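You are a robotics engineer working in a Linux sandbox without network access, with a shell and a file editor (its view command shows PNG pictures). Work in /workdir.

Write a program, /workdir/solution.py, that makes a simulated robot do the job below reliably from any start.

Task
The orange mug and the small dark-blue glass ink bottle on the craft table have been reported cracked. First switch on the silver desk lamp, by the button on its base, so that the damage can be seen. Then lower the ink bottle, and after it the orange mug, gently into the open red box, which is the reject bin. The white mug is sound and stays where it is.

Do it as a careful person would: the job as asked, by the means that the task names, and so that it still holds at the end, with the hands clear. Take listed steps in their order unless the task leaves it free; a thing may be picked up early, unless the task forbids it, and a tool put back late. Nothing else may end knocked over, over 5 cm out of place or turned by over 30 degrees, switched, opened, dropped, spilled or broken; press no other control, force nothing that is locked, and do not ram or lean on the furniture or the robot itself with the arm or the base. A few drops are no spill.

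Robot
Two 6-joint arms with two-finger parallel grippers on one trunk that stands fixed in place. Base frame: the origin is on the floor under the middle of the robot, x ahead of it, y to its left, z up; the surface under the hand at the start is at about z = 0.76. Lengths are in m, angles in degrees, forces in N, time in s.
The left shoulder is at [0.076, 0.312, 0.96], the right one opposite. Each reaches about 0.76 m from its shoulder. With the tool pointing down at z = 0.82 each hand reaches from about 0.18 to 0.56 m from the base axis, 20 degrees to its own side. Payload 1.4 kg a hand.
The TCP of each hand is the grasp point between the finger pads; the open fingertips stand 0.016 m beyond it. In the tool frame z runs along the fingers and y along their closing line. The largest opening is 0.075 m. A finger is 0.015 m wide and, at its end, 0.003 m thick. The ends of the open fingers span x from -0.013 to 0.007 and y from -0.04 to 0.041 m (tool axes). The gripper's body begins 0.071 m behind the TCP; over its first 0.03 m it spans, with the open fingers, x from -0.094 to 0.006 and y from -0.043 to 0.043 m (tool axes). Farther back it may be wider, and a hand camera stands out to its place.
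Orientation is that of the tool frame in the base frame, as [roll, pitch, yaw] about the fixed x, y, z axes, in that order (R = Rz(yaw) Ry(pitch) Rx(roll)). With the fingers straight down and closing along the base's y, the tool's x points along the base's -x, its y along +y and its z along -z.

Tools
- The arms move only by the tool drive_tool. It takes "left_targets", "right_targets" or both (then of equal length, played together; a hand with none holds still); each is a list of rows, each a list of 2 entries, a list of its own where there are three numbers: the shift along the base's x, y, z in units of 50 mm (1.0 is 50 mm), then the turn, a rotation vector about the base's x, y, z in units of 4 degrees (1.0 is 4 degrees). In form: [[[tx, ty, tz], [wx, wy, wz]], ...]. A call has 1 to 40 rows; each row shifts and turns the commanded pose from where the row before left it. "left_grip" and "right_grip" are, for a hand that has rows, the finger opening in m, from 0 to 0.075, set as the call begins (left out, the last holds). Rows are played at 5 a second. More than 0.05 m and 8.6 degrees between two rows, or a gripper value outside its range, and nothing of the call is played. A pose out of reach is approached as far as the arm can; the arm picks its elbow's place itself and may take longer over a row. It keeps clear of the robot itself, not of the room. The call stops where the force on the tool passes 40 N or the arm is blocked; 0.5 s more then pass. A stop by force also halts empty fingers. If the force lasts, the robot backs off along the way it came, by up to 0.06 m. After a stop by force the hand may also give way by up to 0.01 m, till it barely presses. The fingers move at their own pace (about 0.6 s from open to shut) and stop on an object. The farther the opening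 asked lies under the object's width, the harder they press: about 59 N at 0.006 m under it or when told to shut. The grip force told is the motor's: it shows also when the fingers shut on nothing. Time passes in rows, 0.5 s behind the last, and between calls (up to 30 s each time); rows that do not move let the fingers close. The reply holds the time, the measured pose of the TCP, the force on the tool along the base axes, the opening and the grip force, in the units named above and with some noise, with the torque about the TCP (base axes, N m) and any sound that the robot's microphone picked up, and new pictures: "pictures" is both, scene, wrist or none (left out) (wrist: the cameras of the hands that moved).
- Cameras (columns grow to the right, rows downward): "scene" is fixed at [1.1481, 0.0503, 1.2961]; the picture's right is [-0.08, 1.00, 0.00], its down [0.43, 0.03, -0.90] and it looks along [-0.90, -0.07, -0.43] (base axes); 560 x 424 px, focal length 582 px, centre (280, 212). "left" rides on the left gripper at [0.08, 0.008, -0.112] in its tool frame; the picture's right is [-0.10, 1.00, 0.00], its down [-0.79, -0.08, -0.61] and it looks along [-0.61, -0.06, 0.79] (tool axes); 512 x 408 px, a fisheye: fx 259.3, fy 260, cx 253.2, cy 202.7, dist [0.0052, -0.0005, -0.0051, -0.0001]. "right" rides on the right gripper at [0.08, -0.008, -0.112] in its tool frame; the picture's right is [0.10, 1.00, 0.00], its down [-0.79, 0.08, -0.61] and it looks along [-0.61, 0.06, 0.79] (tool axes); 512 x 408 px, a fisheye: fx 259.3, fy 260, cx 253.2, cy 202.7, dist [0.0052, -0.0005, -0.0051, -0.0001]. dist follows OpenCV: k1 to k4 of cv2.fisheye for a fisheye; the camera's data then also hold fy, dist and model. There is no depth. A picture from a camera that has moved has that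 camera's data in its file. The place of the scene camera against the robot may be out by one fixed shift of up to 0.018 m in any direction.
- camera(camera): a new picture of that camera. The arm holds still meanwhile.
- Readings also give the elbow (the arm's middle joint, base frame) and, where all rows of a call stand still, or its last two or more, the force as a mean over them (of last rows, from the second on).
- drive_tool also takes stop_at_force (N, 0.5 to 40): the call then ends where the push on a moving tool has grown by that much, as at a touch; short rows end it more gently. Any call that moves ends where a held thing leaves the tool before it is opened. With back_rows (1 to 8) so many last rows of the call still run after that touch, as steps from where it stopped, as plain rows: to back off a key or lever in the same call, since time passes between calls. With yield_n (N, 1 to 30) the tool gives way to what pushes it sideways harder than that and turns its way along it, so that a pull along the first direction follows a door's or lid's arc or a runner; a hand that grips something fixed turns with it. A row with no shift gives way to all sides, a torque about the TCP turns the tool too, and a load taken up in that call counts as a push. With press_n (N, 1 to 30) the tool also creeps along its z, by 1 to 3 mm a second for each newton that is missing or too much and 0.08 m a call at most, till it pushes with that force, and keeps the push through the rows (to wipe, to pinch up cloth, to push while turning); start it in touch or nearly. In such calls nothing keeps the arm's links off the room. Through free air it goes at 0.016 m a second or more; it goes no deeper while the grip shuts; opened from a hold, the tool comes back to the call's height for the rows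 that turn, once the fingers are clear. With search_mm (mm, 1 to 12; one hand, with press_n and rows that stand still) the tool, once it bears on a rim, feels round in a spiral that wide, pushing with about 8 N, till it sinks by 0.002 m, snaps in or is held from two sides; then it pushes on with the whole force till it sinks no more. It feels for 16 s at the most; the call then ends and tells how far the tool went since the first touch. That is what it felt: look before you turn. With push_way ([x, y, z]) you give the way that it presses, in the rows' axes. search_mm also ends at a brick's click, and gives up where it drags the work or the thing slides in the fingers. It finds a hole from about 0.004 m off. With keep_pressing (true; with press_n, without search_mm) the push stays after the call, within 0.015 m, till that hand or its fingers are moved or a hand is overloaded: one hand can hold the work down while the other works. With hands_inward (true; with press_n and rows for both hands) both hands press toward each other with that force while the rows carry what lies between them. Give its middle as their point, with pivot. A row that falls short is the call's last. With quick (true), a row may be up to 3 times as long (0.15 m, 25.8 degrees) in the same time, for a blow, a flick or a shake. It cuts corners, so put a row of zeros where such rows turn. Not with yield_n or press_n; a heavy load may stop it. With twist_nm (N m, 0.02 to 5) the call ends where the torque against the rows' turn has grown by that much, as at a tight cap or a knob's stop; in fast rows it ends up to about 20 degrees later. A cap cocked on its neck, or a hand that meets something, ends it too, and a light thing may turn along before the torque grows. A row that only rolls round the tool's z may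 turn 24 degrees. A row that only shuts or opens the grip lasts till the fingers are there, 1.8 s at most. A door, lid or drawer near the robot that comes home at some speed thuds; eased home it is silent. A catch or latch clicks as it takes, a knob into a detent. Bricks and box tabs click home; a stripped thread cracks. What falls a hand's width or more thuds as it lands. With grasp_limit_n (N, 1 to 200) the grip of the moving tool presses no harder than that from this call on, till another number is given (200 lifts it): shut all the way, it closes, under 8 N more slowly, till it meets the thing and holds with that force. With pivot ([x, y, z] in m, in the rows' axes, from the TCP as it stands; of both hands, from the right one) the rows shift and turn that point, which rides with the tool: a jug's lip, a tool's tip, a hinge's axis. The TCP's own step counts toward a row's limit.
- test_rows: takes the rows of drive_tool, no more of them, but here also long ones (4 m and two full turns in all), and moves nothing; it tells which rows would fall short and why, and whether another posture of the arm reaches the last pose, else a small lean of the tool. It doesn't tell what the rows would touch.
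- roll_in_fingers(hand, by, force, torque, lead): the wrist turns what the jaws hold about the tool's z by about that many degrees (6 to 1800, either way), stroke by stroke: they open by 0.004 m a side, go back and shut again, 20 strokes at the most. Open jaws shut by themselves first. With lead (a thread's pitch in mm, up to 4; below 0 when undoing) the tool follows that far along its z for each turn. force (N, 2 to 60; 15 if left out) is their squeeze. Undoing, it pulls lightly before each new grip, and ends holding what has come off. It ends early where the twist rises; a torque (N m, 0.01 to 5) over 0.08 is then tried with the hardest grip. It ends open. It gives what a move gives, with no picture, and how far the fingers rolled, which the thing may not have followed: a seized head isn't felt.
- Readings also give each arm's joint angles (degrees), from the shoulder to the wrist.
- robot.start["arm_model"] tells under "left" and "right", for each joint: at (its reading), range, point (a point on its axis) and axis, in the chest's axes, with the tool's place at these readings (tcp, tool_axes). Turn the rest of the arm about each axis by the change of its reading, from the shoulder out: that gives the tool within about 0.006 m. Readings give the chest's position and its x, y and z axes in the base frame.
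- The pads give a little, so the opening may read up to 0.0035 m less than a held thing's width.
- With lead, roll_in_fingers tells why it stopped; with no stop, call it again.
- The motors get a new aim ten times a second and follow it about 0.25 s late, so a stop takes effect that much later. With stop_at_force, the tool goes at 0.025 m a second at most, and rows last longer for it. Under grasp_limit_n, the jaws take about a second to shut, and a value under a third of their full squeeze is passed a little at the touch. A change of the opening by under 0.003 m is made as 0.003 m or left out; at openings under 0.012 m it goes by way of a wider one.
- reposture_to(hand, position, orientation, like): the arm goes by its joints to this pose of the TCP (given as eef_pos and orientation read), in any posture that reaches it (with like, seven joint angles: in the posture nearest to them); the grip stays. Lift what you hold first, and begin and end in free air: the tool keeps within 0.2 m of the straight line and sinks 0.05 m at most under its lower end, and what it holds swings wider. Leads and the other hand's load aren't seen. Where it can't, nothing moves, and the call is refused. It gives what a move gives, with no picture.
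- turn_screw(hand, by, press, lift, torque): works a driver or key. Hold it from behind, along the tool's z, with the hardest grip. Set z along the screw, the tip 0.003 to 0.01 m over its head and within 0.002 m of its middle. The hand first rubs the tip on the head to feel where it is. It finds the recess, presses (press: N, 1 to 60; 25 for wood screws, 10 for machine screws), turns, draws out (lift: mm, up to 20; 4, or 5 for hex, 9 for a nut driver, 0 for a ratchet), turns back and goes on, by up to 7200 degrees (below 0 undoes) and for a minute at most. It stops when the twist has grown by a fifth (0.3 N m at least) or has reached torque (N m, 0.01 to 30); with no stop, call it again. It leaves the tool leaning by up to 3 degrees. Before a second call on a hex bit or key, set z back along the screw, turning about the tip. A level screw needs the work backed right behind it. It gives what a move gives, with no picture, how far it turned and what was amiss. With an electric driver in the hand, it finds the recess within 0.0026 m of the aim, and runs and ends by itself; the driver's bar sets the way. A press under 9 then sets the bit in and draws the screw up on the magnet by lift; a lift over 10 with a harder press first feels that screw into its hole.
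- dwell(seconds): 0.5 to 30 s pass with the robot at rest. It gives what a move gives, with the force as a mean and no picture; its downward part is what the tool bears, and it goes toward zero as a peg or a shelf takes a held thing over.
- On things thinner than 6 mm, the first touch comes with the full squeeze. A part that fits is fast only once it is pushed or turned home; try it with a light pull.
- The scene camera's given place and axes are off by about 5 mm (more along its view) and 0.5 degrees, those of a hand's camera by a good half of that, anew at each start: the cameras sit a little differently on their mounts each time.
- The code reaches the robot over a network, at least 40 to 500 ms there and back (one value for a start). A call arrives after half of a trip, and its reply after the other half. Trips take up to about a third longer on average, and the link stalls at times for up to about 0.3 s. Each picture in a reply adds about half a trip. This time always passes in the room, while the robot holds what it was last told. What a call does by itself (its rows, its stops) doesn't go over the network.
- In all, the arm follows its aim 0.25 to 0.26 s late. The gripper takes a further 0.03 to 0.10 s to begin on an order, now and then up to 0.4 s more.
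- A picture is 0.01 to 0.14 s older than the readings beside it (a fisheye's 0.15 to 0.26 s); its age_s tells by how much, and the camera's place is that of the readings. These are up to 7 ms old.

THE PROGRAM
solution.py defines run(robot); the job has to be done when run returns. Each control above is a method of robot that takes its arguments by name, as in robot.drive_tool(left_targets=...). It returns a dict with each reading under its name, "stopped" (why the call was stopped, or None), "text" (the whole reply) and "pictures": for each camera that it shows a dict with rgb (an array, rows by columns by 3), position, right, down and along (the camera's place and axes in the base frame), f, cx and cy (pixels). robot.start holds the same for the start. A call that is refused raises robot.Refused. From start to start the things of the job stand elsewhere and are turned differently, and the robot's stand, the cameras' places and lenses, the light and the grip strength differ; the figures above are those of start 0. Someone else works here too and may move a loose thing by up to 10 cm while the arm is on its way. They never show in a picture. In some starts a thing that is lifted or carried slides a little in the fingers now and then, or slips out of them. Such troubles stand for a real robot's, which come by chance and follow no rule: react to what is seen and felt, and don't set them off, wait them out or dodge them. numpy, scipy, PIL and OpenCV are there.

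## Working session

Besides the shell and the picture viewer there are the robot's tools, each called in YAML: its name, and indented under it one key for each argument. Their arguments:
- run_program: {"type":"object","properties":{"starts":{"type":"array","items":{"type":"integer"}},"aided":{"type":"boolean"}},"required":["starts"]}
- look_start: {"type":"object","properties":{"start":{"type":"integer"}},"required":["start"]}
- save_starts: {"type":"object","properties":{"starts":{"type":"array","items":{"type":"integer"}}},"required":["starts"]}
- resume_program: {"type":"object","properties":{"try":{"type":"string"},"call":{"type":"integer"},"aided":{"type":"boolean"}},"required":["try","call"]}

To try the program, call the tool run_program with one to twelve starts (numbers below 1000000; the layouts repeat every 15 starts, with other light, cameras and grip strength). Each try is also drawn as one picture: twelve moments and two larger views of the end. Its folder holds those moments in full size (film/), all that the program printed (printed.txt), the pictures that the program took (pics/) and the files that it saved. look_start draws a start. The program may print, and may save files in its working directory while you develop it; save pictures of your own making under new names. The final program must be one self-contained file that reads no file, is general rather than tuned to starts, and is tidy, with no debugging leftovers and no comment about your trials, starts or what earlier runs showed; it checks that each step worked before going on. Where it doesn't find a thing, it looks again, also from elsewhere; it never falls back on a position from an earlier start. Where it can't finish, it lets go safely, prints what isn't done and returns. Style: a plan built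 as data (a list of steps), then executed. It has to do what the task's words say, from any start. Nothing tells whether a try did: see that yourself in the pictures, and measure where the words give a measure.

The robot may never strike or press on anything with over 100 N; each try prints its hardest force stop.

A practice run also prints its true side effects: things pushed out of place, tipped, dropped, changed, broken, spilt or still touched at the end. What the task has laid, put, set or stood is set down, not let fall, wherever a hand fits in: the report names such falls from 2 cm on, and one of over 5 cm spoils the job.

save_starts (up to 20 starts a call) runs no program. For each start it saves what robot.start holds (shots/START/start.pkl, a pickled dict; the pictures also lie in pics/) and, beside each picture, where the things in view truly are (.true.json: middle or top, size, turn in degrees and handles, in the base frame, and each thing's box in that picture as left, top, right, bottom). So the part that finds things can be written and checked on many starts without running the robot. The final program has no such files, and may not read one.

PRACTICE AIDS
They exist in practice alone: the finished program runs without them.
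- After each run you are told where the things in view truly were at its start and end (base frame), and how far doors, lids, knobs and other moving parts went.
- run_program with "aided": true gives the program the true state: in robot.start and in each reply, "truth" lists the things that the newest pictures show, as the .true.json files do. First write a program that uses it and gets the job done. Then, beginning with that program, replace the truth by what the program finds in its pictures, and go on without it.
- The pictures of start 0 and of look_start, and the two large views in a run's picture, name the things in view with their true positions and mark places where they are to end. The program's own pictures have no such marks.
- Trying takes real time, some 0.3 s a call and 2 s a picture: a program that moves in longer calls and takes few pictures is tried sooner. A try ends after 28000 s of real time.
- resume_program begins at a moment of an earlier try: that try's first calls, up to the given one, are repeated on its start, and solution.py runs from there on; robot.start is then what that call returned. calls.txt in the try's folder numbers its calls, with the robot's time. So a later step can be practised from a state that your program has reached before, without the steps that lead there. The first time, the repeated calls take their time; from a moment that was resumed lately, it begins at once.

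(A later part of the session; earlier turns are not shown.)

```bash
cd /workdir && cat src/e_plan.py src/z_debug.py; cat build.sh dev/brief.py dev/replay.py
```

```text
# ---------------------------------------------------------------- choosing poses

# pad: the point between the pads, in the thing's frame, for a hand with heading 0 (either side).
Grip = namedtuple("Grip", "opening force pad leans hover least_gap most_gap")
GRIPS = {
    "bottle": Grip(OPEN, 40, (0.0, 0.0, 0.026), np.arange(10, 42, 4) * DEG, 0.06, 0.044, 0.057),
    "mug": Grip(0.038, 60, (0.0, 0.029, 0.069), np.arange(20, 58, 4) * DEG, 0.045, 0.002, 0.022),
}
PAD = np.array([-0.004, 0.0, 0.008])

# The lamp above its base as (start, end, radius), with y the way that its arm points.
LAMP_TURN = -147.4 * DEG
LAMP_RODS = [([0, 0, 0.03], [0, -0.048, 0.285], 0.018), ([0, -0.02, 0.07], [0, -0.04, 0.17], 0.008),
             ([0, -0.048, 0.285], [0, 0.17, 0.425], 0.018), ([0, 0.185, 0.43], [0, 0.2, 0.39], 0.035),
             ([0, 0.222, 0.345], [0, 0.215, 0.36], 0.07)]
STAND_MIDDLE, STAND_HALF = np.array([0.0, 0.0, 0.84]), np.array([0.163, 0.435, 0.031])


def to_rod(points, start, end, radius):
    axis = np.subtract(end, start)
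    share = np.clip((points - start) @ axis / (axis @ axis), 0, 1)
    return np.linalg.norm(points - start - share[..., None] * axis, axis=-1) - radius


def to_solid(*outsides):
    """Distance to a solid, from the distances beyond each of its pairs of faces."""
    outsides = np.stack(outsides)
    return np.linalg.norm(np.maximum(outsides, 0), axis=0) + np.minimum(outsides.max(axis=0), 0)


def to_thing(name, points):
    """Distance to a thing from points in its frame. "handle" is the mug's handle alone."""
    x, y, z = np.moveaxis(points, -1, 0)
    if name == "box":
        wall = to_solid(np.abs(x) - BOX_HALF, np.abs(y) - BOX_HALF) + BOX_WALL / 2
        return to_solid(np.abs(wall) - BOX_WALL / 2, z - BOX_HEIGHT)
    if name == "bottle":
        return np.minimum(to_solid(np.hypot(x, y) - BOTTLE_RADIUS, z - 0.05),
                          to_solid(np.hypot(x, y) - 0.016, z - BOTTLE_HEIGHT))
    if name == "lamp":
        points = points @ yawed(LAMP_TURN)
        return np.min([to_rod(points, *r) for r in LAMP_RODS], axis=0)
    if name == "lamp base":
        return to_solid(np.hypot(x, y) - 0.085, z - 0.025)
    handle = to_solid(np.abs(x - 0.054) - 0.02, np.abs(y) - 0.006, z - 0.081)
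    return handle if name == "handle" else np.minimum(handle, to_solid(np.hypot(x, y) - MUG_RADIUS, z - MUG_HEIGHT))


def balls(points, radius):
    return np.c_[points, np.full(len(points), radius)]


def hand_balls(gap):
    """The hand as balls (x, y, z, radius) in the tool's frame."""
    fingers = [finger(side, gap, [0.016, 0.004, -0.008, -0.02, -0.032, -0.044, -0.056, -0.07], 4) for side in (-1, 1)]
    return np.vstack([balls(np.vstack(fingers), 0.0),
                      balls(grid([-0.08, -0.044, -0.008], [-0.05, -0.025, 0, 0.025, 0.05], [-0.085]), 0.016),
                      balls(grid([-0.044, -0.075], [0], [-0.115, -0.15, -0.18]), 0.034),
                      balls(grid([0.0, 0.025, 0.05, 0.07], [0], [-0.13]), 0.014),
                      balls(grid([0.093], [-0.008, 0.008], [-0.128]), 0.02)])


def load_balls(name):
    """A carried thing as balls in its own frame."""
    if name == "bottle":
        return balls(lathe((BOTTLE_RADIUS, 0), (BOTTLE_RADIUS, 0.04), sides=16), 0.0)
    return np.vstack([balls(lathe(*[(MUG_RADIUS, z) for z in (0, 0.04, 0.075)], sides=20), 0.0),
                      balls(HANDLE, 0.006)])


def clearance(scene, arm, poses, gap, at=None):
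    """For tool poses, the least room round the hand, its load and the forearm, and the least
    room of a joint to its limits (a millimetre to the degree). at names the thing being worked on."""
    aims = Pose(turn(-arm.error[:3]) @ poses.axes, poses.origin - arm.error[3:])
    joints, miss = arm.solve(aims)
    slack = np.minimum(joints - arm.limits[0], arm.limits[1] - joints).min(axis=-1) / DEG * 0.001 - 3 * miss
    hand = hand_balls(gap)
    if arm.held:
        load = load_balls(arm.held)
        hand = np.vstack([hand, np.c_[arm.hold.points(load[:, :3]), load[:, 3]]])
    links = arm.forward(joints)[1]
    forearm = [links[:, 3] + share * (links[:, 2] - links[:, 3]) for share in (0, 0.2, 0.4, 0.6)]
    points = np.concatenate([poses.points(hand[:, :3]), np.stack(forearm, 1)], axis=1)
    room = np.minimum(to_solid(*np.moveaxis(np.abs(points - STAND_MIDDLE) - STAND_HALF, -1, 0)),
                      points[..., 2] - TABLE + 0.03)
    for name in scene.known - {arm.held}:
        local = scene.pose(name).inverse().points(points)
        solids = {"lamp": ["lamp"], "mug": ["handle"], "bottle": []}[name] if name == at else [name]
        for solid in solids + ["lamp base"] * (name == "lamp" != at):
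            room = np.minimum(room, to_thing(solid, local))
    return (room - np.r_[hand[:, 3], [0.042] * 4]).min(axis=-1), slack


def best_pose(scene, arm, poses, gap, rise, merit, at=None, enough=0.02):
    """The pose with the most room, there and on the way down to it, plus merit; and its room."""
    room, slack = clearance(scene, arm, poses, gap, at)
    score = np.minimum(room, enough) + 0.5 * np.minimum(slack, 0.025) + merit
    short = np.argsort(-score)[:150]
    room_above, slack_above = clearance(scene, arm, poses.pick(short).shifted(rise * UP), gap, at)
    room = np.minimum(np.minimum(room[short], room_above), 10 * slack[short] + 0.002)
    away = np.array([np.linalg.norm(arm.pose.step_to(poses.pick(k)) * [0.1, 0.1, 0.1, 1, 1, 0]) for k in short])
    score = np.minimum(room, enough) + 0.5 * np.minimum(np.minimum(slack[short], slack_above + 0.01), 0.025)
    best = np.argmax(score + merit[short] - 0.004 * np.tanh(away / 0.015))
    return poses.pick(short[best]), room[best]


def choose_press(scene, arm):
    button = scene.pose("lamp").point(BUTTON)
    turns, leans = grid(np.arange(-70, 80, 10) * DEG, np.arange(20, 45, 5) * DEG).T
    axes = tool_axes(np.round(arm.outward(button), 1) + turns, leans)
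    merit = -0.01 * np.abs(turns) - 0.02 * leans
    return best_pose(scene, arm, Pose(axes, button - axes @ FINGERTIP), 0.0, 0.04, merit, "lamp", 0.035)


def grasp_pose(scene, name, headings, leans, sides):
    """The bottle is taken round its body, the mug by its wall with one finger inside."""
    grip, axes = GRIPS[name], tool_axes(headings, leans)
    ahead = 0.03 * (leans - 21 * DEG) * (name == "mug")  # centres the slanted finger in the mug
    offsets = np.stack([ahead, sides * grip.pad[1], np.full_like(ahead, grip.pad[2])], -1)
    return Pose(axes, Pose(yawed(headings), scene.pose(name).origin).point(offsets) - axes @ PAD)


def choose_grasp(scene, arm, name):
    grip = GRIPS[name]
    turns, leans, sides = grid(np.arange(-60, 70, 10) * DEG, grip.leans, [-1, 1] if name == "mug" else [1]).T
    poses = grasp_pose(scene, name, np.round(arm.outward(scene.pose(name).origin), 1) + turns, leans, sides)
    merit = -0.006 * np.abs(turns) - 0.015 * leans
    return best_pose(scene, arm, poses, grip.opening, grip.hover, merit, name)


def upright(arm):
    """The tool's pose relative to the spot that its load stands upright on, at heading 0."""
    standing = arm.pose @ arm.hold
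    level = turn(np.cross(standing.axes[:, 2], UP))
    axes = level @ arm.pose.axes
    axes = yawed(-bearing(np.cross(axes[:, 1], UP))) @ axes
    return Pose(axes, -axes @ arm.hold.origin)


def choose_spot(scene, arm):
    """Where to set the load down in the box; the bottle leaves as much room as it can for the mug."""
    box = scene.pose("box")
    spots = np.arange(-0.042, 0.043, 0.007)
    options = grid(spots, spots, np.arange(-180, 180, 10) * DEG)
    turns = (scene.place("box")[2] + options[:, 2] - arm.outward(box.origin) + np.pi) % (2 * np.pi) - np.pi
    options, turns = options[np.abs(turns) < 75 * DEG], turns[np.abs(turns) < 75 * DEG]
    feet = box.points(np.c_[options[:, :2], np.full(len(options), BOX_WALL)])
    poses = Pose(yawed(arm.outward(box.origin) + turns), feet) @ upright(arm)
    merit = -0.002 * np.abs(turns)
    if arm.held == "bottle":
        merit += 0.25 * np.linalg.norm(np.abs(options[:, :2]) + 0.03, axis=1)
    return best_pose(scene, arm, poses, release_gap(arm), 0.04, merit, enough=0.016)


def release_gap(arm):
    return min(OPEN, arm.gap + (0.012 if arm.held == "bottle" else 0.016))


def choose_route(scene, arm, goal, at=None):
    """Waypoints to a pose: straight if there is room, else by way of higher or nearer places."""
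    start = arm.pose
    step = start.step_to(goal)
    back = -yawed(arm.outward(start.origin + step[3:] / 2))[:, 0]
    routes = [[goal]]
    for share, turned, up, near in grid([0, 0.5, 1], [0, 0.5, 1], [-0.06, 0, 0.05, 0.1], [0, 0.05, 0.1]):
        via = start.moved(np.r_[step[:3] * turned, step[3:] * share + up * UP + near * back])
        if via.origin[2] > min(start.origin[2], goal.origin[2]) - 0.001:
            routes.append([via, goal])

    def judge(route):
        legs = list(zip([start] + route, route))
        poses = [a.moved(a.step_to(b) * share) for a, b in legs for share in np.linspace(0, 1, 9)]
        room, slack = clearance(scene, arm, stack(poses), arm.gap, at)
        wanted = np.minimum(0.025, np.linspace(room[0], room[-1], len(room)))
        lack = np.max(wanted - room) + np.max(np.minimum(0.003, min(slack[0], slack[-1])) - slack).clip(0)
        return max(lack, 0), sum(np.linalg.norm(b.origin - a.origin) for a, b in legs)

    if judge(routes[0])[0] < 0.004:
        return routes[0]
    return min(routes, key=lambda route: np.dot(judge(route), [1, 0.03]))


# ---- debug hooks (development only)
import copy, pickle, time
_DBG = dict(truth={}, looks=[], n=0)
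def _true_places():
    T = _DBG["truth"]; P = {}
    for n, k in (("box", "open gift box"), ("mug", "gift mug"), ("bottle", "blue ink bottle")):
        if k in T:
            t = T[k]; a = t["yaw"] * DEG; c = np.array(t["centre"])
            if n == "mug": c = c - 0.0195 * np.array([np.cos(a), np.sin(a), 0])
            P[n] = np.r_[c[:2], a, c[2] - {"box": .04, "mug": .045, "bottle": .034}[n], t["tilt"]]
    if "desk lamp switch" in T and "desk lamp" in T:
        a = T["desk lamp"]["yaw"] * DEG + np.arctan2(-0.03, 0.047); b = np.array(T["desk lamp switch"]["centre"])
        P["lamp"] = np.r_[(b - yawed(a) @ BUTTON)[:2], a, TABLE, 0]
    return P
class _Robot:
    def __init__(s, r):
        s.r, s.start, s.Refused = r, r.start, r.Refused; s.note(r.start)
    def note(s, rep):
        for t in rep.get("truth") or []: _DBG["truth"][t["name"]] = t
    def camera(s, **k):
        rep = s.r.camera(**k); _DBG["n"] += 1; _DBG["cam"] = _DBG.get("cam", 0) + 1; s.note(rep); _DBG["pic"] = rep["pictures"][k["camera"]]; return rep
    def drive_tool(s, **k):
        rep = s.r.drive_tool(**k); _DBG["n"] += 1; s.note(rep); _DBG["rep"] = rep; return rep
_drive, _look, _run, _best = Arm.drive, Scene.look, run, best_pose
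def _d(self, aims, grip=None, pause=2, **o):
    import sys
    who = [sys._getframe(i).f_code.co_name for i in (1, 2, 3)]; goal = sys._getframe(1).f_locals.get("goal"); stop = "?"
    try:
        stop = _drive(self, aims, grip, pause, **o); return stop
    finally:
        r = _DBG["rep"]; heard = [l for l in r["text"].split("\n") if l.startswith("heard")]
        off = "" if goal is None else "off %s" % ((self.pose.origin - goal.origin) * 1000).round(1)
        print(f"#{_DBG['n']} t={r['clock']} {self.side[0]} {'<'.join(who)} at {self.pose.origin.round(3)} {off} gap {self.gap} F {r[self.side + '_force']} q3 {self.joints[2] / DEG:.0f} sag {(self.sag[1:4] / DEG).round(1)}",
              "foot %.1f" % ((((self.pose @ self.hold).points(load_balls(self.held)[:, :3])[:, 2].min()) - TABLE) * 1000) if self.held else "", (r["stopped"] or stop or "")[:75], *heard)
def _l(self, arm, **k):
    snap = copy.deepcopy(self.__dict__), {a: copy.deepcopy(b) for a, b in arm.__dict__.items() if a != "robot"}
    t0 = time.process_time(); seen = _look(self, arm, **k); P = _true_places(); out = []
    for n in sorted(seen):
        if n == arm.held:
            p = arm.pose @ arm.hold; e = p.origin - (P[n][[0, 1, 3]] if n in P else 0)
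            out.append(f"HELD {n} {(e * 1000).round(0)} tilt {np.arccos(min(1, p.axes[2, 2])) / DEG:.0f}/{P[n][4] if n in P else ''} in tool {(arm.hold.origin * 1000).round(0)}")
        elif n in P:
            e = self.place(n) - P[n][:3]; per = {"box": np.pi / 2, "bottle": 1e-9}.get(n, 2 * np.pi)
            out.append(f"{n}({e[0] * 1000:.0f},{e[1] * 1000:.0f},{((e[2] + per / 2) % per - per / 2) / DEG:.0f})" + (f"TILT{P[n][4]}" if P[n][4] > 3 else ""))
        else: out.append(f"{n}{(self.place(n) * [1000, 1000, 1 / DEG]).round(0)}")
    for n, p in P.items():
        old = _DBG.setdefault("old", {}).get(n)
        if old is not None and n != arm.held and np.linalg.norm(old[:2] - p[:2]) > 0.0025: out.append(f"TRULYMOVED {n} {((p - old)[:2] * 1000).round(0)} {(p - old)[2] / DEG:.0f}deg")
        _DBG["old"][n] = p
    print(f"#{_DBG['n']}   LOOK {arm.side[0]} err {(arm.error[:3] / DEG).round(1)} {(arm.error[3:] * 1000).round(0)}", *out, f"{time.process_time() - t0:.1f}s")
    pickle.dump(dict(scene=snap[0], arm=snap[1], k=k, pic=_DBG["pic"], truth=P, raw=copy.deepcopy(_DBG["truth"])) if 0 else dict(scene=snap[0], arm={a: (tuple(b) if isinstance(b, Pose) else b) for a, b in snap[1].items()}, k=k, pic={a: b for a, b in _DBG["pic"].items() if a != "rgb"}, truth=P, cam=_DBG["cam"]), open(f"look{_DBG['n']:03d}.pkl", "wb"))
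    return seen
def best_pose(scene, arm, poses, *a, **k):
    t0 = time.process_time(); p, room = _best(scene, arm, poses, *a, **k)
    print(f"      plan {p.origin.round(3)} heading {bearing(np.cross(p.axes[:, 1], UP)) / DEG:.0f} lean {np.arccos(-p.axes[2, 2]) / DEG:.0f} room {room * 1000:.0f} {time.process_time() - t0:.1f}s"); return p, room
_grip = Arm.grip
def _g(self, gap, **o):
    def note(tag):
        _DBG["robot"].camera(camera="scene"); P = _true_places()
        print("      TRUE", tag, *[f"{n} {(p[[0, 1, 3]] * 1000).round(0)} tilt {p[4]}" for n, p in P.items() if n != "lamp"])
    if _DBG["truth"] and gap > 0: note("before release")
    _grip(self, gap, **o)
    if _DBG["truth"] and gap > 0: note("after")
Arm.drive, Scene.look, Arm.grip = _d, _l, _g
def run(robot):
    _DBG['robot'] = _Robot(robot); _run(_DBG['robot'])
#!/bin/bash
cd /workdir; cat src/[a-f]_*.py > dev/clean.py
if [ "$1" = final ]; then cp dev/clean.py solution.py; else cat dev/clean.py src/z_debug.py > solution.py; fi
python3 -c "import ast;ast.parse(open('solution.py').read())"; wc -l solution.py
import sys, glob, re
for r in sys.argv[1:]:
  for run in sorted(glob.glob(f'/workdir/runs/{r}')):
    print('==', run.split('/')[-1]); last = ''
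    for l in open(run + '/printed.txt'):
        l = l.rstrip()
        if re.search('Trouble|TRUL|TRUE|glow|Not done|stopped|reach|not seen|Error|TILT|left the|thud|crack', l) or ('heard' in l and 'click' not in l): print('  ', last if not l.startswith('#') else '', re.sub(r'err \[.*?\] \[.*?\]|F \[.*?\]|sag \[.*?\]', '', l)[:190])
        if l.startswith('#'): last = l.split()[0]
import sys, pickle, glob, copy, os, numpy as np, cv2
sys.path.insert(0, '/workdir/dev')
from clean import *
import clean
class Cam:
    def __init__(s, pic, side): s.p = {'pictures': {side: pic}}
    def camera(s, camera): return s.p
def load(path):
    d = pickle.load(open(path, 'rb')); run = os.path.dirname(path)
    files = [f for f in sorted(glob.glob(run + '/pics/*.png')) if not os.path.basename(f).startswith('000_')]
    f = files[d['cam'] - 1]; assert d['arm']['side'] in f, (f, path)
    pic = dict(d['pic'], rgb=cv2.imread(f)[..., ::-1].copy())
    sc = Scene(); sc.__dict__.update(d['scene'])
    arm = Arm.__new__(Arm); arm.__dict__.update({a: Pose(*b) if isinstance(b, tuple) and len(b) == 2 else b for a, b in d['arm'].items()})
    arm.robot = Cam(pic, arm.side)
    return sc, arm, d
def errors(sc, seen, P, arm):
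    out = {}
    for n in sorted(seen):
        if n != arm.held and n in P:
            e = sc.place(n) - P[n][:3]; per = {"box": np.pi / 2, "bottle": 1e-9}.get(n, 2 * np.pi)
            out[n] = (round(e[0] * 1000), round(e[1] * 1000), round(((e[2] + per / 2) % per - per / 2) / DEG))
        else: out[n] = 'held' if n == arm.held else '?'
    return out
def overlay(sc, arm, view, reading, seen):
    im = view.rgb.astype(np.uint8)[..., ::-1].copy(); cam = reading.moved(arm.error) @ arm.mount
    for n in SHAPES:
        if n == arm.held: pose = arm.mount.inverse() @ arm.hold
        elif n in sc.known: pose = cam.inverse() @ sc.pose(n)
        else: continue
        for o in view.paint(SHAPES[n], pose)[1]:
            for p in view.project(o)[::2]: cv2.circle(im, tuple(np.round(np.clip(p, -9, 999)).astype(int)), 0, (0, 255, 0) if n in seen else (255, 0, 255), -1)
    m = np.zeros_like(im); m[:] = 200
    for k, c in (('spot', (150, 220, 150)), ('dark', (40, 40, 40)), ('blue', (255, 0, 0)), ('red', (0, 0, 220)), ('orange', (0, 165, 255))):
        if k in view.masks: m[view.masks[k] > 0.5] = c
    m[view.blind] = m[view.blind] // 2 + 100
    return im, m
if __name__ == '__main__':
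    tiles = []; masks = '-n' not in sys.argv
    for a in [a for a in sys.argv[1:] if a[0] != '-']:
        r, ks = a.split(':')
        for k in ks.split(','):
            path = glob.glob(f'/workdir/runs/{r}/look{int(k):03d}.pkl')[0]
            sc, arm, d = load(path); seen = sc.look(arm, **d['k']); print(r, k, errors(sc, seen, d['truth'], arm))
            im, m = overlay(sc, arm, *arm.view(), seen); cv2.putText(im, f'{r} {k}', (5, 400), 0, 0.45, (0, 255, 255))
            tiles += [im, m] if masks else [im]
    cols = 4 if masks else 3
    tiles += [tiles[0] * 0] * (-len(tiles) % cols)
    cv2.imwrite('/workdir/dev/g.png', np.vstack([np.hstack(tiles[i:i + cols]) for i in range(0, len(tiles), cols)]))
```

```bash
cd /workdir && sed -n 1,135p runs/011_start4/printed.txt | sed -E 's/F \[[^]]*\]//; s/sag \[[^]]*\]//' | cut -c1-170 | head -110
```

```text
#3 t=2.0 r move<rise<lookout at [ 0.396 -0.302  0.91 ] off [-1.2  0.2 -0.5] gap 0.075  q3 89   
#4 t=5.0 r move<travel<lookout at [ 0.232 -0.19   1.05 ] off [2.2 0.3 0.5] gap 0.075  q3 100   
#5   LOOK r err [-0.9 -0.7  0. ] [-0.  0.  1.] bottle(20,-5,-0) box(9,-9,-3) 0.1s
#6 t=7.6 r move<travel<lookout at [ 0.33  -0.081  1.031] off [-0.2 -0.5  1.3] gap 0.075  q3 88   
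#7   LOOK r err [-1.9 -0.5  2.7] [ 2. -2.  2.] bottle(7,0,-0) box(7,-2,0) mug(7,0,8) 0.1s
#8 t=10.7 l move<travel<lookout at [0.269 0.249 0.97 ] off [-0.9 -0.6  0. ] gap 0.075  q3 137   
#9   LOOK l err [ 4.  -0.4 -0.5] [0. 2. 1.] bottle(6,-3,-0) box(8,-4,0) lamp(3,-0,1) mug(7,-2,4) 0.2s
Done: find the things on the table
      plan [0.45  0.231 0.8  ] heading -41 lean 40 room 21 0.0s
#10 t=13.4 l move<travel<home_in at [0.352 0.249 0.919] off [-0.2  0.4 -1.2] gap 0.0  q3 136   
#11   LOOK l err [ 4.  -0.3 -0.3] [ 0.  0. -2.] bottle(5,-3,0) box(8,-3,1) lamp(2,1,1) mug(6,-1,0) 0.2s
      plan [0.449 0.231 0.8  ] heading -31 lean 40 room 20 0.0s
#12 t=15.6 l move<travel<home_in at [0.43  0.236 0.861] off [1.1 1.  0.9] gap 0.0  q3 131   
#13   LOOK l err [ 3.9 -0.4 -0.1] [ 3.  1. -2.] bottle(5,-3,-0) box(8,-4,0) lamp(3,0,1) mug(6,-2,0) 0.2s
      plan [0.449 0.231 0.8  ] heading -31 lean 40 room 20 0.0s
#14 t=17.8 l move<settle<home_in at [0.449 0.23  0.825] off [-0.4 -0.4  0.2] gap 0.0  q3 131   
#15   LOOK l err [ 4.1 -0.3 -0.1] [ 4.  1. -2.] bottle(5,-3,-0) lamp(3,0,1) mug(6,-2,0) 0.1s
      plan [0.449 0.231 0.8  ] heading -31 lean 40 room 20 0.0s
#17 t=19.7 l move<settle<press at [0.446 0.231 0.806] off [-3.1  0.2 -1.5] gap 0.0  q3 132   
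#18 t=21.1 l move<settle<press at [0.452 0.23  0.809] off [ 2.9 -0.6  1.4] gap 0.0  q3 131   
#19 t=22.5 l move<settle<press at [0.45  0.231 0.808] off [ 0.7  0.5 -0.1] gap 0.0  q3 132   
#20 t=24.0 l move<press<switch_on_lamp at [0.449 0.23  0.801] off [-0.9 -0.4  1.1] gap 0.0  q3 132    heard: click
#21 t=25.2 l push<press<switch_on_lamp at [0.449 0.23  0.801]  gap 0.0  q3 132   
#22 t=27.0 l move<switch_on_lamp<run at [0.45  0.23  0.824] off [ 0.6 -0.1 -0.9] gap 0.0  q3 130   
glow 216.41605 220.48276 True
      plan [0.449 0.231 0.8  ] heading -31 lean 40 room 20 0.0s
#24 t=29.3 l move<travel<home_in at [0.351 0.249 0.919] off [-0.2  0.6 -1.2] gap 0.0  q3 139   
#25   LOOK l err [ 4.  -0.2 -0.4] [ 1.  0. -2.] bottle(5,-3,0) box(7,-4,0) lamp(3,0,1) mug(6,-2,0) 0.2s
      plan [0.45 0.23 0.8 ] heading -31 lean 40 room 20 0.0s
#26 t=31.5 l move<travel<home_in at [0.433 0.232 0.859] off [ 2.5 -1.5 -0.8] gap 0.0  q3 131   
#27   LOOK l err [ 4.  -0.3 -0.3] [ 3.  1. -2.] bottle(5,-4,-0) box(7,-4,0) lamp(4,-1,0) mug(6,-3,0) 0.2s
      plan [0.45 0.23 0.8 ] heading -31 lean 40 room 20 0.0s
#28 t=33.8 l move<settle<home_in at [0.451 0.229 0.826] off [ 0.8 -1.2  1.2] gap 0.0  q3 130   
#29   LOOK l err [ 4.1 -0.3 -0.3] [ 4.  1. -2.] bottle(5,-4,0) lamp(4,-1,0) mug(6,-3,0) 0.1s
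      plan [0.45 0.23 0.8 ] heading -31 lean 40 room 20 0.0s
#31 t=35.7 l move<settle<press at [0.448 0.231 0.807] off [-2.7  1.  -1. ] gap 0.0  q3 132   
#32 t=37.3 l move<press<switch_on_lamp at [0.448 0.23  0.801] off [-1.9 -0.2  1. ] gap 0.0  q3 132    heard: click
#33 t=38.4 l push<press<switch_on_lamp at [0.449 0.23  0.801]  gap 0.0  q3 132   
#34 t=40.2 l move<switch_on_lamp<run at [0.452 0.228 0.827] off [ 1.1 -0.4  0.5] gap 0.0  q3 130   
glow 228.89438 215.7179 True
      plan [0.45 0.23 0.8 ] heading -31 lean 40 room 20 0.0s
#36 t=42.5 l move<travel<home_in at [0.351 0.247 0.92 ] off [-1.1 -0.3  0.6] gap 0.0  q3 139   
#37   LOOK l err [ 4.  -0.3 -0.6] [ 2. -0. -2.] bottle(5,-4,-0) box(7,-4,0) lamp(4,-1,0) mug(6,-3,0) 0.2s
      plan [0.451 0.231 0.8  ] heading -41 lean 40 room 21 0.0s
#38 t=44.8 l move<travel<home_in at [0.432 0.233 0.861] off [ 0.9 -0.9  1.6] gap 0.0  q3 128   
#39   LOOK l err [ 4.  -0.4 -0.5] [ 4. -1. -3.] bottle(5,-4,0) box(7,-4,-0) lamp(3,-0,0) mug(6,-3,0) 0.2s
      plan [0.451 0.231 0.8  ] heading -41 lean 40 room 21 0.0s
#40 t=47.0 l move<settle<home_in at [0.452 0.229 0.825] off [ 1.2 -2.3 -0. ] gap 0.0  q3 127   
#41   LOOK l err [ 4.  -0.4 -0.5] [ 5.  0. -2.] bottle(5,-4,-0) lamp(4,-1,0) mug(6,-3,0) 0.2s
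      plan [0.451 0.231 0.8  ] heading -41 lean 40 room 21 0.0s
#43 t=48.9 l move<settle<press at [0.451 0.231 0.806] off [-0.2  0.2 -1.5] gap 0.0  q3 128   
#44 t=50.5 l move<press<switch_on_lamp at [0.45  0.23  0.801] off [-1.5 -1.   1.3] gap 0.0  q3 129    heard: click
#45 t=51.7 l push<press<switch_on_lamp at [0.45  0.23  0.802]  gap 0.0  q3 129   
#46 t=53.4 l move<switch_on_lamp<run at [0.454 0.229 0.825] off [ 0.5 -1.3 -0.3] gap 0.0  q3 127   
glow 230.44696 211.1276 True
      plan [0.451 0.231 0.8  ] heading -41 lean 40 room 21 0.0s
#48 t=55.7 l move<travel<home_in at [0.351 0.249 0.92 ] off [-1.3  0.1 -0.1] gap 0.0  q3 136   
#49   LOOK l err [ 3.9 -0.4 -0.8] [ 3. -0. -3.] bottle(5,-4,0) box(7,-4,0) lamp(4,-1,0) mug(6,-3,0) 0.2s
      plan [0.451 0.231 0.8  ] heading -41 lean 40 room 21 0.0s
#50 t=58.0 l move<travel<home_in at [0.431 0.235 0.859] off [-0.8  1.1 -0.5] gap 0.0  q3 128   
#51   LOOK l err [ 4.  -0.4 -0.7] [ 5.  0. -3.] bottle(5,-4,0) box(6,-5,-0) lamp(4,-1,-0) mug(6,-3,0) 0.2s
      plan [0.451 0.231 0.8  ] heading -41 lean 40 room 21 0.0s
#52 t=60.2 l move<settle<home_in at [0.451 0.231 0.824] off [-0.5  0.2 -0.6] gap 0.0  q3 128   
#53   LOOK l err [ 3.9 -0.4 -0.6] [ 5.  0. -3.] bottle(5,-4,-0) lamp(3,-1,-0) mug(6,-4,0) 0.1s
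      plan [0.451 0.231 0.8  ] heading -41 lean 40 room 21 0.0s
#55 t=62.2 l move<settle<press at [0.45  0.232 0.807] off [-1.6  0.7 -1.1] gap 0.0  q3 129   
#56 t=63.7 l move<press<switch_on_lamp at [0.45  0.231 0.801] off [-1.   0.   1.4] gap 0.0  q3 129    heard: click
#57 t=64.9 l push<press<switch_on_lamp at [0.45  0.231 0.801]  gap 0.0  q3 129   
#58 t=66.7 l move<switch_on_lamp<run at [0.454 0.231 0.823] off [ 2.3 -0.2 -1. ] gap 0.0  q3 127   
glow 221.2821 222.69417 True
      plan [0.451 0.231 0.8  ] heading -41 lean 40 room 21 0.0s
#60 t=69.0 l move<travel<home_in at [0.352 0.246 0.919] off [-1.3 -2.6 -0.8] gap 0.0  q3 137   
#61   LOOK l err [ 3.9 -0.4 -0.9] [ 3. -0. -3.] bottle(5,-4,0) box(6,-5,-0) lamp(4,-1,-0) mug(6,-4,0) 0.1s
      plan [0.451 0.231 0.8  ] heading -41 lean 40 room 21 0.0s
#62 t=71.2 l move<travel<home_in at [0.431 0.233 0.86 ] off [-1.  -1.7 -0.1] gap 0.0  q3 129   
#63   LOOK l err [ 4.  -0.4 -0.8] [ 5.  0. -3.] bottle(5,-4,0) box(6,-5,-1) lamp(4,-1,-0) mug(6,-4,0) 0.2s
      plan [0.452 0.231 0.8  ] heading -41 lean 40 room 21 0.0s
#64 t=73.6 l move<settle<home_in at [0.453 0.23  0.825] off [ 1.2 -0.6  0.1] gap 0.0  q3 127   
#65   LOOK l err [ 4.  -0.4 -0.7] [ 6.  0. -3.] bottle(5,-4,0) lamp(4,-1,-0) mug(6,-4,0) 0.1s
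      plan [0.452 0.231 0.8  ] heading -41 lean 40 room 22 0.0s
#67 t=75.5 l move<settle<press at [0.45  0.232 0.808] off [-1.6  1.   0.2] gap 0.0  q3 129   
#68 t=77.3 l move<press<switch_on_lamp at [0.45  0.231 0.801] off [-1.9 -0.1  1.7] gap 0.0  q3 129    heard: click
#69 t=78.4 l push<press<switch_on_lamp at [0.45  0.231 0.802]  gap 0.0  q3 129   
#70 t=80.2 l move<switch_on_lamp<run at [0.455 0.231 0.826] off [1.4 0.6 1. ] gap 0.0  q3 127   
glow 225.8501 222.56268 True
      plan [0.452 0.231 0.8  ] heading -41 lean 40 room 22 0.0s
#72 t=82.5 l move<travel<home_in at [0.352 0.248 0.917] off [-1.5 -0.3 -2.8] gap 0.0  q3 138   
#73   LOOK l err [ 3.8 -0.4 -1.1] [ 3. -0. -2.] bottle(5,-4,0) box(6,-5,-0) lamp(4,-1,-0) mug(6,-4,0) 0.1s
      plan [0.452 0.231 0.8  ] heading -41 lean 40 room 21 0.0s
#74 t=84.7 l move<travel<home_in at [0.434 0.233 0.858] off [ 2.3 -1.2 -1.6] gap 0.0  q3 128   
#75   LOOK l err [ 3.9 -0.4 -1. ] [ 5.  1. -3.] bottle(5,-4,-0) box(6,-5,-0) lamp(4,-2,-1) mug(6,-4,0) 0.2s
      plan [0.452 0.231 0.8  ] heading -41 lean 40 room 22 0.0s
#76 t=86.9 l move<settle<home_in at [0.456 0.231 0.828] off [4.2 0.1 3.1] gap 0.0  q3 127   
#77 t=88.3 l move<settle<home_in at [0.45  0.229 0.823] off [-2.3 -1.4 -1.9] gap 0.0  q3 128   
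#78   LOOK l err [ 3.9 -0.6 -1. ] [ 6. -0. -3.] bottle(5,-4,-0) lamp(4,-1,-1) 0.1s
      plan [0.452 0.231 0.8  ] heading -41 lean 40 room 22 0.0s
#80 t=90.2 l move<settle<press at [0.451 0.233 0.806] off [-0.6  2.  -1.7] gap 0.0  q3 129   
#81 t=91.8 l move<press<switch_on_lamp at [0.451 0.23  0.801] off [-0.9 -1.2  1.1] gap 0.0  q3 129   
#82 t=93.4 l push<press<switch_on_lamp at [0.451 0.231 0.8  ]  gap 0.0  q3 129    heard: click
      tip [-1.1 -0.3  0.6]
#83 t=94.9 l push<press<switch_on_lamp at [0.452 0.231 0.802]  gap 0.0  q3 129   
#84 t=96.7 l move<switch_on_lamp<run at [0.452 0.229 0.824] off [1.3 0.6 0.9] gap 0.0  q3 127   
glow 225.99057 219.81348 True
Trouble (switch on the desk lamp): the lamp stays dark
#86 t=99.8 l move<rise<recover at [0.452 0.229 0.911] off [ 0.1 -0.3  0.5] gap 0.0  q3 117   
#87 t=102.4 l move<travel<lookout at [0.27  0.25  0.969] off [ 0.4  0.4 -1.1] gap 0.0  q3 137   
#88   LOOK l err [ 3.9 -0.4 -0.8] [ 1.  3. -0.] bottle(5,-4,0) box(6,-5,0) lamp(4,-1,-1) mug(6,-4,0) 0.2s
      plan [0.451 0.231 0.8  ] heading -41 lean 40 room 22 0.0s
#89 t=105.0 l move<travel<home_in at [0.352 0.248 0.92 ] off [-0.8  0.1 -0.3] gap 0.0  q3 136   
#90   LOOK l err [ 3.9 -0.4 -0.8] [ 3. -0. -2.] bottle(5,-4,0) box(6,-5,0) lamp(3,-1,-0) mug(6,-3,0) 0.2s
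```

```bash
cd /workdir && sed -n 1,70p runs/011_start1/printed.txt | sed -E 's/F \[[^]]*\]//; s/sag \[[^]]*\]//' | cut -c1-170; echo; sed -n 1,45p runs/011_start0/printed.txt | sed -E 's/F \[[^]]*\]//; s/sag \[[^]]*\]//' | cut -c1-170
```

```text
#3 t=3.5 r move<travel<lookout at [ 0.229 -0.19   1.049] off [-0.7  0.  -1.1] gap 0.075  q3 101   
#4   LOOK r err [ 1.6 -0.2  0.1] [-0. -0.  2.] bottle(9,-1,0) box(11,-3,0) 0.1s
#5 t=7.0 r move<travel<lookout at [ 0.327 -0.079  1.029] off [-2.7  0.9 -1. ] gap 0.075  q3 88   
#6   LOOK r err [1.3 0.3 0.8] [-1. -2.  1.] bottle(6,-1,-0) box(10,-1,1) mug(7,1,0) 0.1s
#7 t=10.9 l move<travel<lookout at [0.269 0.25  0.97 ] off [-0.6 -0.5  0.2] gap 0.075  q3 137   
#8   LOOK l err [-0.4  3.9  4. ] [ 1.  2. -7.] bottle(7,-6,0) box(9,-7,-0) lamp(7,-2,1) mug(9,-5,0) 0.2s
Done: find the things on the table
      plan [0.404 0.179 0.8  ] heading -37 lean 40 room 22 0.0s
#9 t=14.5 l move<travel<home_in at [0.309 0.214 0.917] off [-0.5  1.6 -2.9] gap 0.0  q3 146   
#10   LOOK l err [-0.2  4.6  4. ] [  1.   3. -11.] bottle(7,-5,-0) box(8,-6,0) lamp(6,-2,1) mug(8,-5,0) 0.1s
      plan [0.403 0.179 0.8  ] heading -37 lean 40 room 22 0.0s
#11 t=17.6 l move<travel<home_in at [0.385 0.186 0.859] off [ 1.1 -0.  -1.1] gap 0.0  q3 142   
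#12   LOOK l err [-0.2  4.8  3.8] [  4.   4. -11.] bottle(7,-6,0) box(7,-7,-0) lamp(6,-3,0) mug(8,-6,0) 0.2s
      plan [0.403 0.179 0.8  ] heading -37 lean 40 room 22 0.0s
#13 t=20.8 l move<settle<home_in at [0.404 0.179 0.825] off [1.3 0.6 0.4] gap 0.0  q3 141   
#14   LOOK l err [-0.2  4.9  3.8] [  4.   4. -10.] bottle(7,-6,-0) lamp(6,-3,-0) mug(8,-6,0) 0.1s
      plan [0.403 0.179 0.8  ] heading -37 lean 40 room 22 0.0s
#16 t=24.1 l move<settle<press at [0.401 0.178 0.806] off [-2.4 -0.9 -1.5] gap 0.0  q3 144   
#17 t=26.1 l move<press<switch_on_lamp at [0.402 0.181 0.8  ] off [-1.   2.1  0.4] gap 0.0  q3 144    heard: click
#18 t=27.6 l push<press<switch_on_lamp at [0.402 0.181 0.801]  gap 0.0  q3 144   
#19 t=29.7 l move<switch_on_lamp<run at [0.406 0.18  0.827] off [1.4 0.9 1. ] gap 0.0  q3 141   
glow 196.83556 225.73708 True
      plan [0.403 0.179 0.8  ] heading -37 lean 40 room 22 0.0s
#21 t=33.0 l move<travel<home_in at [0.312 0.215 0.925] off [3.1 3.2 4.7] gap 0.0  q3 145   
#22   LOOK l err [-0.4  5.   3.4] [  3.   3. -11.] bottle(6,-6,-0) box(6,-8,-0) lamp(6,-3,-0) mug(8,-6,0) 0.1s
      plan [0.404 0.178 0.8  ] heading -37 lean 40 room 22 0.0s
#23 t=36.1 l move<travel<home_in at [0.388 0.182 0.861] off [ 3.  -2.9  1.4] gap 0.0  q3 141   
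#24   LOOK l err [-0.2  4.9  3.4] [  5.   3. -11.] bottle(7,-6,-0) box(5,-8,-0) lamp(6,-4,-1) mug(8,-6,0) 0.2s
      plan [0.404 0.178 0.8  ] heading -37 lean 40 room 22 0.0s
#25 t=39.2 l move<settle<home_in at [0.4   0.18  0.822] off [-3.4  1.6 -2.9] gap 0.0  q3 143   
#26 t=41.0 l move<settle<home_in at [0.404 0.177 0.824] off [-0.1 -0.8 -0.7] gap 0.0  q3 142   
#27   LOOK l err [-0.3  4.9  3.3] [  6.   4. -11.] bottle(7,-6,-0) lamp(6,-4,-1) mug(8,-7,0) 0.2s
      plan [0.404 0.178 0.8  ] heading -37 lean 40 room 22 0.0s
#29 t=44.4 l move<settle<press at [0.401 0.18  0.805] off [-3.3  1.2 -2.8] gap 0.0  q3 144   
#30 t=46.2 l move<settle<press at [0.404 0.178 0.807] off [-0.2 -0.1 -0.4] gap 0.0  q3 144   
#31 t=48.1 l move<press<switch_on_lamp at [0.403 0.179 0.8  ] off [-0.6  0.8  0.2] gap 0.0  q3 144    heard: click
#32 t=49.7 l push<press<switch_on_lamp at [0.403 0.179 0.8  ]  gap 0.0  q3 144   
#33 t=51.8 l move<switch_on_lamp<run at [0.405 0.178 0.825] off [ 0.8 -0.1  0.6] gap 0.0  q3 141   
glow 238.69008 200.40546 True
      plan [0.404 0.178 0.8  ] heading -37 lean 40 room 22 0.0s
#35 t=55.1 l move<travel<home_in at [0.311 0.209 0.926] off [ 1.8 -2.2  5.7] gap 0.0  q3 145   
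#36   LOOK l err [-0.3  4.9  3.1] [  4.   3. -12.] bottle(6,-6,0) box(5,-9,-0) lamp(6,-4,-1) mug(8,-7,0) 0.2s
      plan [0.404 0.178 0.8  ] heading -37 lean 40 room 22 0.0s
#37 t=58.2 l move<travel<home_in at [0.385 0.186 0.859] off [-0.2  1.  -0.5] gap 0.0  q3 142   
#38   LOOK l err [-0.2  4.9  3.2] [  6.   3. -11.] bottle(6,-6,0) box(5,-9,-1) lamp(6,-4,-1) mug(8,-7,0) 0.2s
      plan [0.404 0.178 0.8  ] heading -37 lean 40 room 22 0.0s
#39 t=61.5 l move<settle<home_in at [0.402 0.179 0.824] off [-2.   0.8 -1.1] gap 0.0  q3 142   
#40   LOOK l err [-0.3  4.9  3.2] [  6.   3. -10.] bottle(6,-6,-0) lamp(6,-4,-1) mug(8,-7,0) 0.2s
      plan [0.404 0.178 0.8  ] heading -37 lean 40 room 22 0.0s
#42 t=64.9 l move<settle<press at [0.401 0.179 0.805] off [-3.3  1.  -2.4] gap 0.0  q3 144   
#43 t=66.7 l move<settle<press at [0.405 0.178 0.808] off [ 1.4 -0.5  0. ] gap 0.0  q3 143   
#44 t=68.8 l move<press<switch_on_lamp at [0.403 0.179 0.8  ] off [-0.9  0.2  0.6] gap 0.0  q3 144    heard: click
#45 t=70.3 l push<press<switch_on_lamp at [0.403 0.178 0.801]  gap 0.0  q3 144   
#46 t=72.5 l move<switch_on_lamp<run at [0.401 0.18  0.824] off [-1.   1.2 -0.7] gap 0.0  q3 142   
glow 163.10954 227.85031 True
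#48 t=76.5 l move<rise<park_left at [0.401 0.181 0.91 ] off [-0.3  0.4  0.1] gap 0.0  q3 131   
#49 t=80.5 l move<travel<park_left at [0.258 0.399 0.977] off [-1.6 -1.2 -2.9] gap 0.0  q3 123   
Done: switch on the desk lamp
      plan [0.372 0.    0.793] heading 36 lean 14 room 20 0.0s
#50 t=83.0 r move<travel<home_in at [ 0.343 -0.026  0.896] off [ 0.4  1.3 -1.3] gap 0.075  q3 91   
#51   LOOK r err [ 1.1  0.5 -0.7] [ 3. -9. -1.] bottle(6,-7,-0) box(5,-7,-1) mug(7,-7,0) 0.2s
      plan [ 0.371 -0.     0.793] heading 36 lean 14 room 20 0.0s
#52 t=86.6 r move<settle<home_in at [ 0.374 -0.     0.854] off [ 2.6 -0.4  0.9] gap 0.075  q3 82   
#53   LOOK r err [ 1.   0.7 -0.6] [  4. -10.  -2.] bottle(6,-7,0) box(6,-7,-1) mug(7,-6,0) 0.1s
      plan [0.371 0.    0.793] heading 36 lean 14 room 20 0.0s
#54 t=89.5 r move<descend<take at [ 0.374 -0.001  0.822] off [ 1.1 -0.2 -0.4] gap 0.075  q3 85   
#55 t=91.6 r move<descend<take at [0.371 0.    0.793] off [0.2 0.1 0.7] gap 0.075  q3 88   
#56   LOOK r err [ 1.1  0.7 -0.5] [  5. -10.  -2.] bottle(6,-6,0) box(5,-7,-1) 0.2s
#57 t=95.3 r grip<_g<take at [ 0.372 -0.     0.793]  gap 0.0512  q3 88   
#58 t=99.3 r move<rise<take at [ 0.37  -0.004  0.895] off [-2.1 -3.2 -7.7] gap 0.0512  q3 75  foot 101.7 

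#3 t=2.4 r move<rise<lookout at [ 0.395 -0.3    0.91 ] off [-0.6  0.1  0. ] gap 0.075  q3 89   
#4 t=5.5 r move<travel<lookout at [ 0.229 -0.19   1.053] off [-1.   0.2  3. ] gap 0.075  q3 100   
#5   LOOK r err [ 1.8 -2.7 -0.1] [-1. -1.  4.] bottle(11,-7,-0) box(10,-10,0) 0.1s
#6 t=8.4 r move<travel<lookout at [ 0.33  -0.079  1.028] off [-0.2  0.6 -1.8] gap 0.075  q3 86   
#7   LOOK r err [ 1.6 -2.1  0. ] [-1. -1.  5.] bottle(9,-8,0) box(8,-10,0) mug(9,-9,171) 0.1s
#8 t=11.9 l move<travel<lookout at [0.27  0.25  0.972] off [0.2 0.1 1.6] gap 0.075  q3 136   
#9   LOOK l err [-1.4 -2.  -1.8] [-0. -2.  4.] bottle(7,-4,-0) box(8,-6,1) lamp(6,-1,-0) mug(7,-4,-1) 0.2s
Done: find the things on the table
      plan [0.453 0.231 0.8  ] heading -41 lean 40 room 21 0.0s
#10 t=14.8 l move<travel<home_in at [0.354 0.248 0.917] off [-0.7  0.1 -2.7] gap 0.0  q3 134   
#11   LOOK l err [-1.5 -2.4 -1.7] [ 2. -1.  5.] bottle(7,-4,0) box(8,-6,1) lamp(6,-1,0) mug(7,-5,-1) 0.2s
      plan [0.454 0.23  0.8  ] heading -41 lean 40 room 21 0.0s
#12 t=17.4 l move<travel<home_in at [0.434 0.235 0.859] off [-0.5  0.9 -0.4] gap 0.0  q3 126   
#13   LOOK l err [-1.6 -2.4 -1.8] [4. 0. 5.] bottle(7,-5,0) box(7,-6,0) lamp(7,-2,-0) mug(7,-6,-1) 0.2s
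      plan [0.455 0.23  0.8  ] heading -41 lean 40 room 21 0.0s
#14 t=20.1 l move<settle<home_in at [0.454 0.23  0.826] off [-0.3  0.4  1.3] gap 0.0  q3 124   
#15   LOOK l err [-1.6 -2.1 -1.7] [ 5. -0.  5.] bottle(7,-5,-0) lamp(-1,7,-124) mug(6,-6,-1) 0.2s
      plan [0.549 0.232 0.8  ] heading -76 lean 35 room -11 0.0s
#16 t=23.9 l move<rise<home_in at [0.455 0.229 0.92 ] off [-0.2 -0.3 -0.5] gap 0.0  q3 113   
#17 t=26.8 l move<travel<home_in at [0.45  0.246 0.924] off [-0.4  0.6  3.2] gap 0.0  q3 94   
#18   LOOK l err [-2.3 -2.2 -1.3] [8. 0. 5.] bottle(7,-5,0) box(7,-6,0) mug(2,-50,167) TRULYMOVED lamp [-1.  6.] 357deg 0.1s
Trouble (switch on the desk lamp): the lamp is not where it was
#19 t=31.0 l move<travel<lookout at [0.274 0.264 0.946] off [10.7 -1.2 -1. ] gap 0.0  q3 142   out of reach
Trouble (switch on the desk lamp): the left hand was stopped on its way: out of reach
#20 t=32.5 l move<travel<lookout at [0.268 0.249 0.967] off [-2.1 -0.8 -3.3] gap 0.0  q3 136   
#21   LOOK l err [-1.7 -1.9 -2.1] [ 1. -2.  3.] bottle(8,-5,0) box(7,-6,0) lamp(7,-3,-0) mug(7,-5,-1) 0.1s
      plan [0.454 0.236 0.8  ] heading -41 lean 40 room 22 0.0s
#22 t=35.4 l move<travel<home_in at [0.354 0.253 0.917] off [-0.9  0.6 -2.3] gap 0.0  q3 135   
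#23   LOOK l err [-1.6 -2.3 -2.1] [ 4. -1.  5.] bottle(8,-5,0) box(6,-7,0) lamp(8,-3,0) mug(7,-6,-1) 0.2s
      plan [0.454 0.236 0.8  ] heading -41 lean 40 room 22 0.0s
#24 t=37.9 l move<travel<home_in at [0.433 0.24  0.859] off [-1.5  1.3 -1.1] gap 0.0  q3 126   
#25   LOOK l err [-1.6 -2.3 -2.1] [ 5. -0.  5.] bottle(7,-5,-0) box(6,-7,0) lamp(8,-3,-0) mug(7,-6,-1) 0.2s
      plan [0.455 0.236 0.8  ] heading -41 lean 40 room 22 0.0s
#26 t=40.7 l move<settle<home_in at [0.452 0.235 0.824] off [-2.3 -1.4 -0.7] gap 0.0  q3 125   
#27   LOOK l err [-1.5 -2.4 -2.1] [ 6. -0.  5.] bottle(8,-5,0) lamp(7,-3,-1) mug(7,-7,-1) 0.1s
      plan [0.454 0.236 0.8  ] heading -41 lean 40 room 22 0.0s
#29 t=43.1 l move<settle<press at [0.452 0.237 0.806] off [-2.5  0.4 -1.9] gap 0.0  q3 126   
#30 t=44.6 l move<settle<press at [0.455 0.237 0.807] off [ 0.4  0.7 -0.5] gap 0.0  q3 126   
#31 t=46.3 l move<press<switch_on_lamp at [0.454 0.237 0.801] off [-0.4  0.7  0.9] gap 0.0  q3 127   
#32 t=48.0 l push<press<switch_on_lamp at [0.454 0.236 0.8  ]  gap 0.0  q3 127    heard: click
      tip [-0.8  0.3 -0.1]
#33 t=49.6 l push<press<switch_on_lamp at [0.454 0.236 0.8  ]  gap 0.0  q3 127   
#34 t=51.5 l move<switch_on_lamp<run at [0.451 0.235 0.824] off [-1.5  0.2 -0.7] gap 0.0  q3 126   
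glow 214.32811 251.08049 True
#36 t=54.9 l move<rise<park_left at [0.451 0.235 0.91 ] off [-0.7 -0.2 -0.1] gap 0.0  q3 116   
```

```bash
cd /workdir && ls runs/011_start4/pics | head -40; ls runs/011_start4/film; cat dev/sheet.py; grep -n "camera" runs/011_start4/calls.txt | head -20; tail -30 runs/011_start4/printed.txt | cut -c1-200 | tail -8
```

```text
000_left.json
000_left.png
000_right.json
000_right.png
000_scene.json
000_scene.png
001_left.json
001_left.png
002_right.json
002_right.png
005_right.json
005_right.png
008_right.json
008_right.png
011_left.json
011_left.png
013_left.json
013_left.png
015_left.json
015_left.png
018_left.json
018_left.png
019_left.json
019_left.png
027_left.json
027_left.png
030_left.json
030_left.png
032_left.json
032_left.png
034_left.json
034_left.png
035_left.json
035_left.png
041_left.json
041_left.png
044_left.json
044_left.png
046_left.json
046_left.png
00_0s.png
01_24s.png
02_43s.png
03_69s.png
04_93s.png
05_118s.png
06_140s.png
07_176s.png
08_221s.png
09_278s.png
10_303s.png
11_344s.png
import cv2,sys,numpy as np
# sheet.py cols scale files...
cols=int(sys.argv[1]); sc=float(sys.argv[2]); ims=[]
for f in sys.argv[3:]:
    im=cv2.imread(f); im=cv2.resize(im,(int(512*sc),int(408*sc)),interpolation=cv2.INTER_AREA)
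    cv2.putText(im,'/'.join(f.split('/')[-3::2]).replace('.png',''),(3,14),0,0.45,(0,255,255),1); ims.append(im)
while len(ims)%cols: ims.append(ims[0]*0)
cv2.imwrite('dev/g.png',np.vstack([np.hstack(ims[i:i+cols]) for i in range(0,len(ims),cols)]))
1:1 0.1 s camera
2:2 0.2 s camera
5:5 5.1 s camera
7:7 7.6 s camera
9:9 10.8 s camera
11:11 13.4 s camera
13:13 15.7 s camera
15:15 17.9 s camera
16:16 18.1 s camera
23:23 27.0 s camera
25:25 29.4 s camera
27:27 31.6 s camera
29:29 33.9 s camera
30:30 34.1 s camera
35:35 40.3 s camera
37:37 42.6 s camera
39:39 44.8 s camera
41:41 47.1 s camera
42:42 47.3 s camera
47:47 53.5 s camera
      TRUE after box [ 455. -150.  760.] tilt 0.0 mug [ 460. -100.  764.] tilt 0.0 bottle [ 427. -168.  764.] tilt 0.0
#262 t=338.3 r move<rise<set_down at [ 0.465 -0.138  0.908] off [-0.8 -0.7 -1.5] gap 0.0232 F [-0.2, -1.3, -1.8] q3 97 sag [-0.5  0.6 -0.2]  
#263 t=340.6 r move<travel<inspect_box at [ 0.421 -0.167  0.981] off [-0.8  0.1  0.8] gap 0.075 F [-5.5, -1.0, -1.8] q3 75 sag [-0.5  0.5 -0.1]  
#264   LOOK r err [-1.6 -0.6  3.3] [ 1. -2.  2.] bottle(5,-5,-0) box(4,-5,1) mug(5,-3,-2) 0.2s
Done: lower the orange mug into the red box
#265 t=343.7 r move<travel<lookout at [ 0.229 -0.19   1.047] off [-0.6  0.2 -2.9] gap 0.075 F [2.3, 1.4, 1.5] q3 102 sag [-0.5  0.5 -0.2]  
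#266   LOOK r err [-1.4 -0.5  3. ] [-2. -4.  2.] bottle(5,-5,0) box(4,-5,1) mug(5,-3,-2) 0.2s
Done: take the hands clear
```

```bash
cd /workdir && python3 dev/sheet.py 4 0.9 runs/011_start4/pics/{019,027,035,041}_left.png runs/011_start4/pics/{013,030,015,032}_left.png runs/011_start4/film/{00_0s,01_24s,02_43s,03_69s}.png
```

```text
(no output)
```

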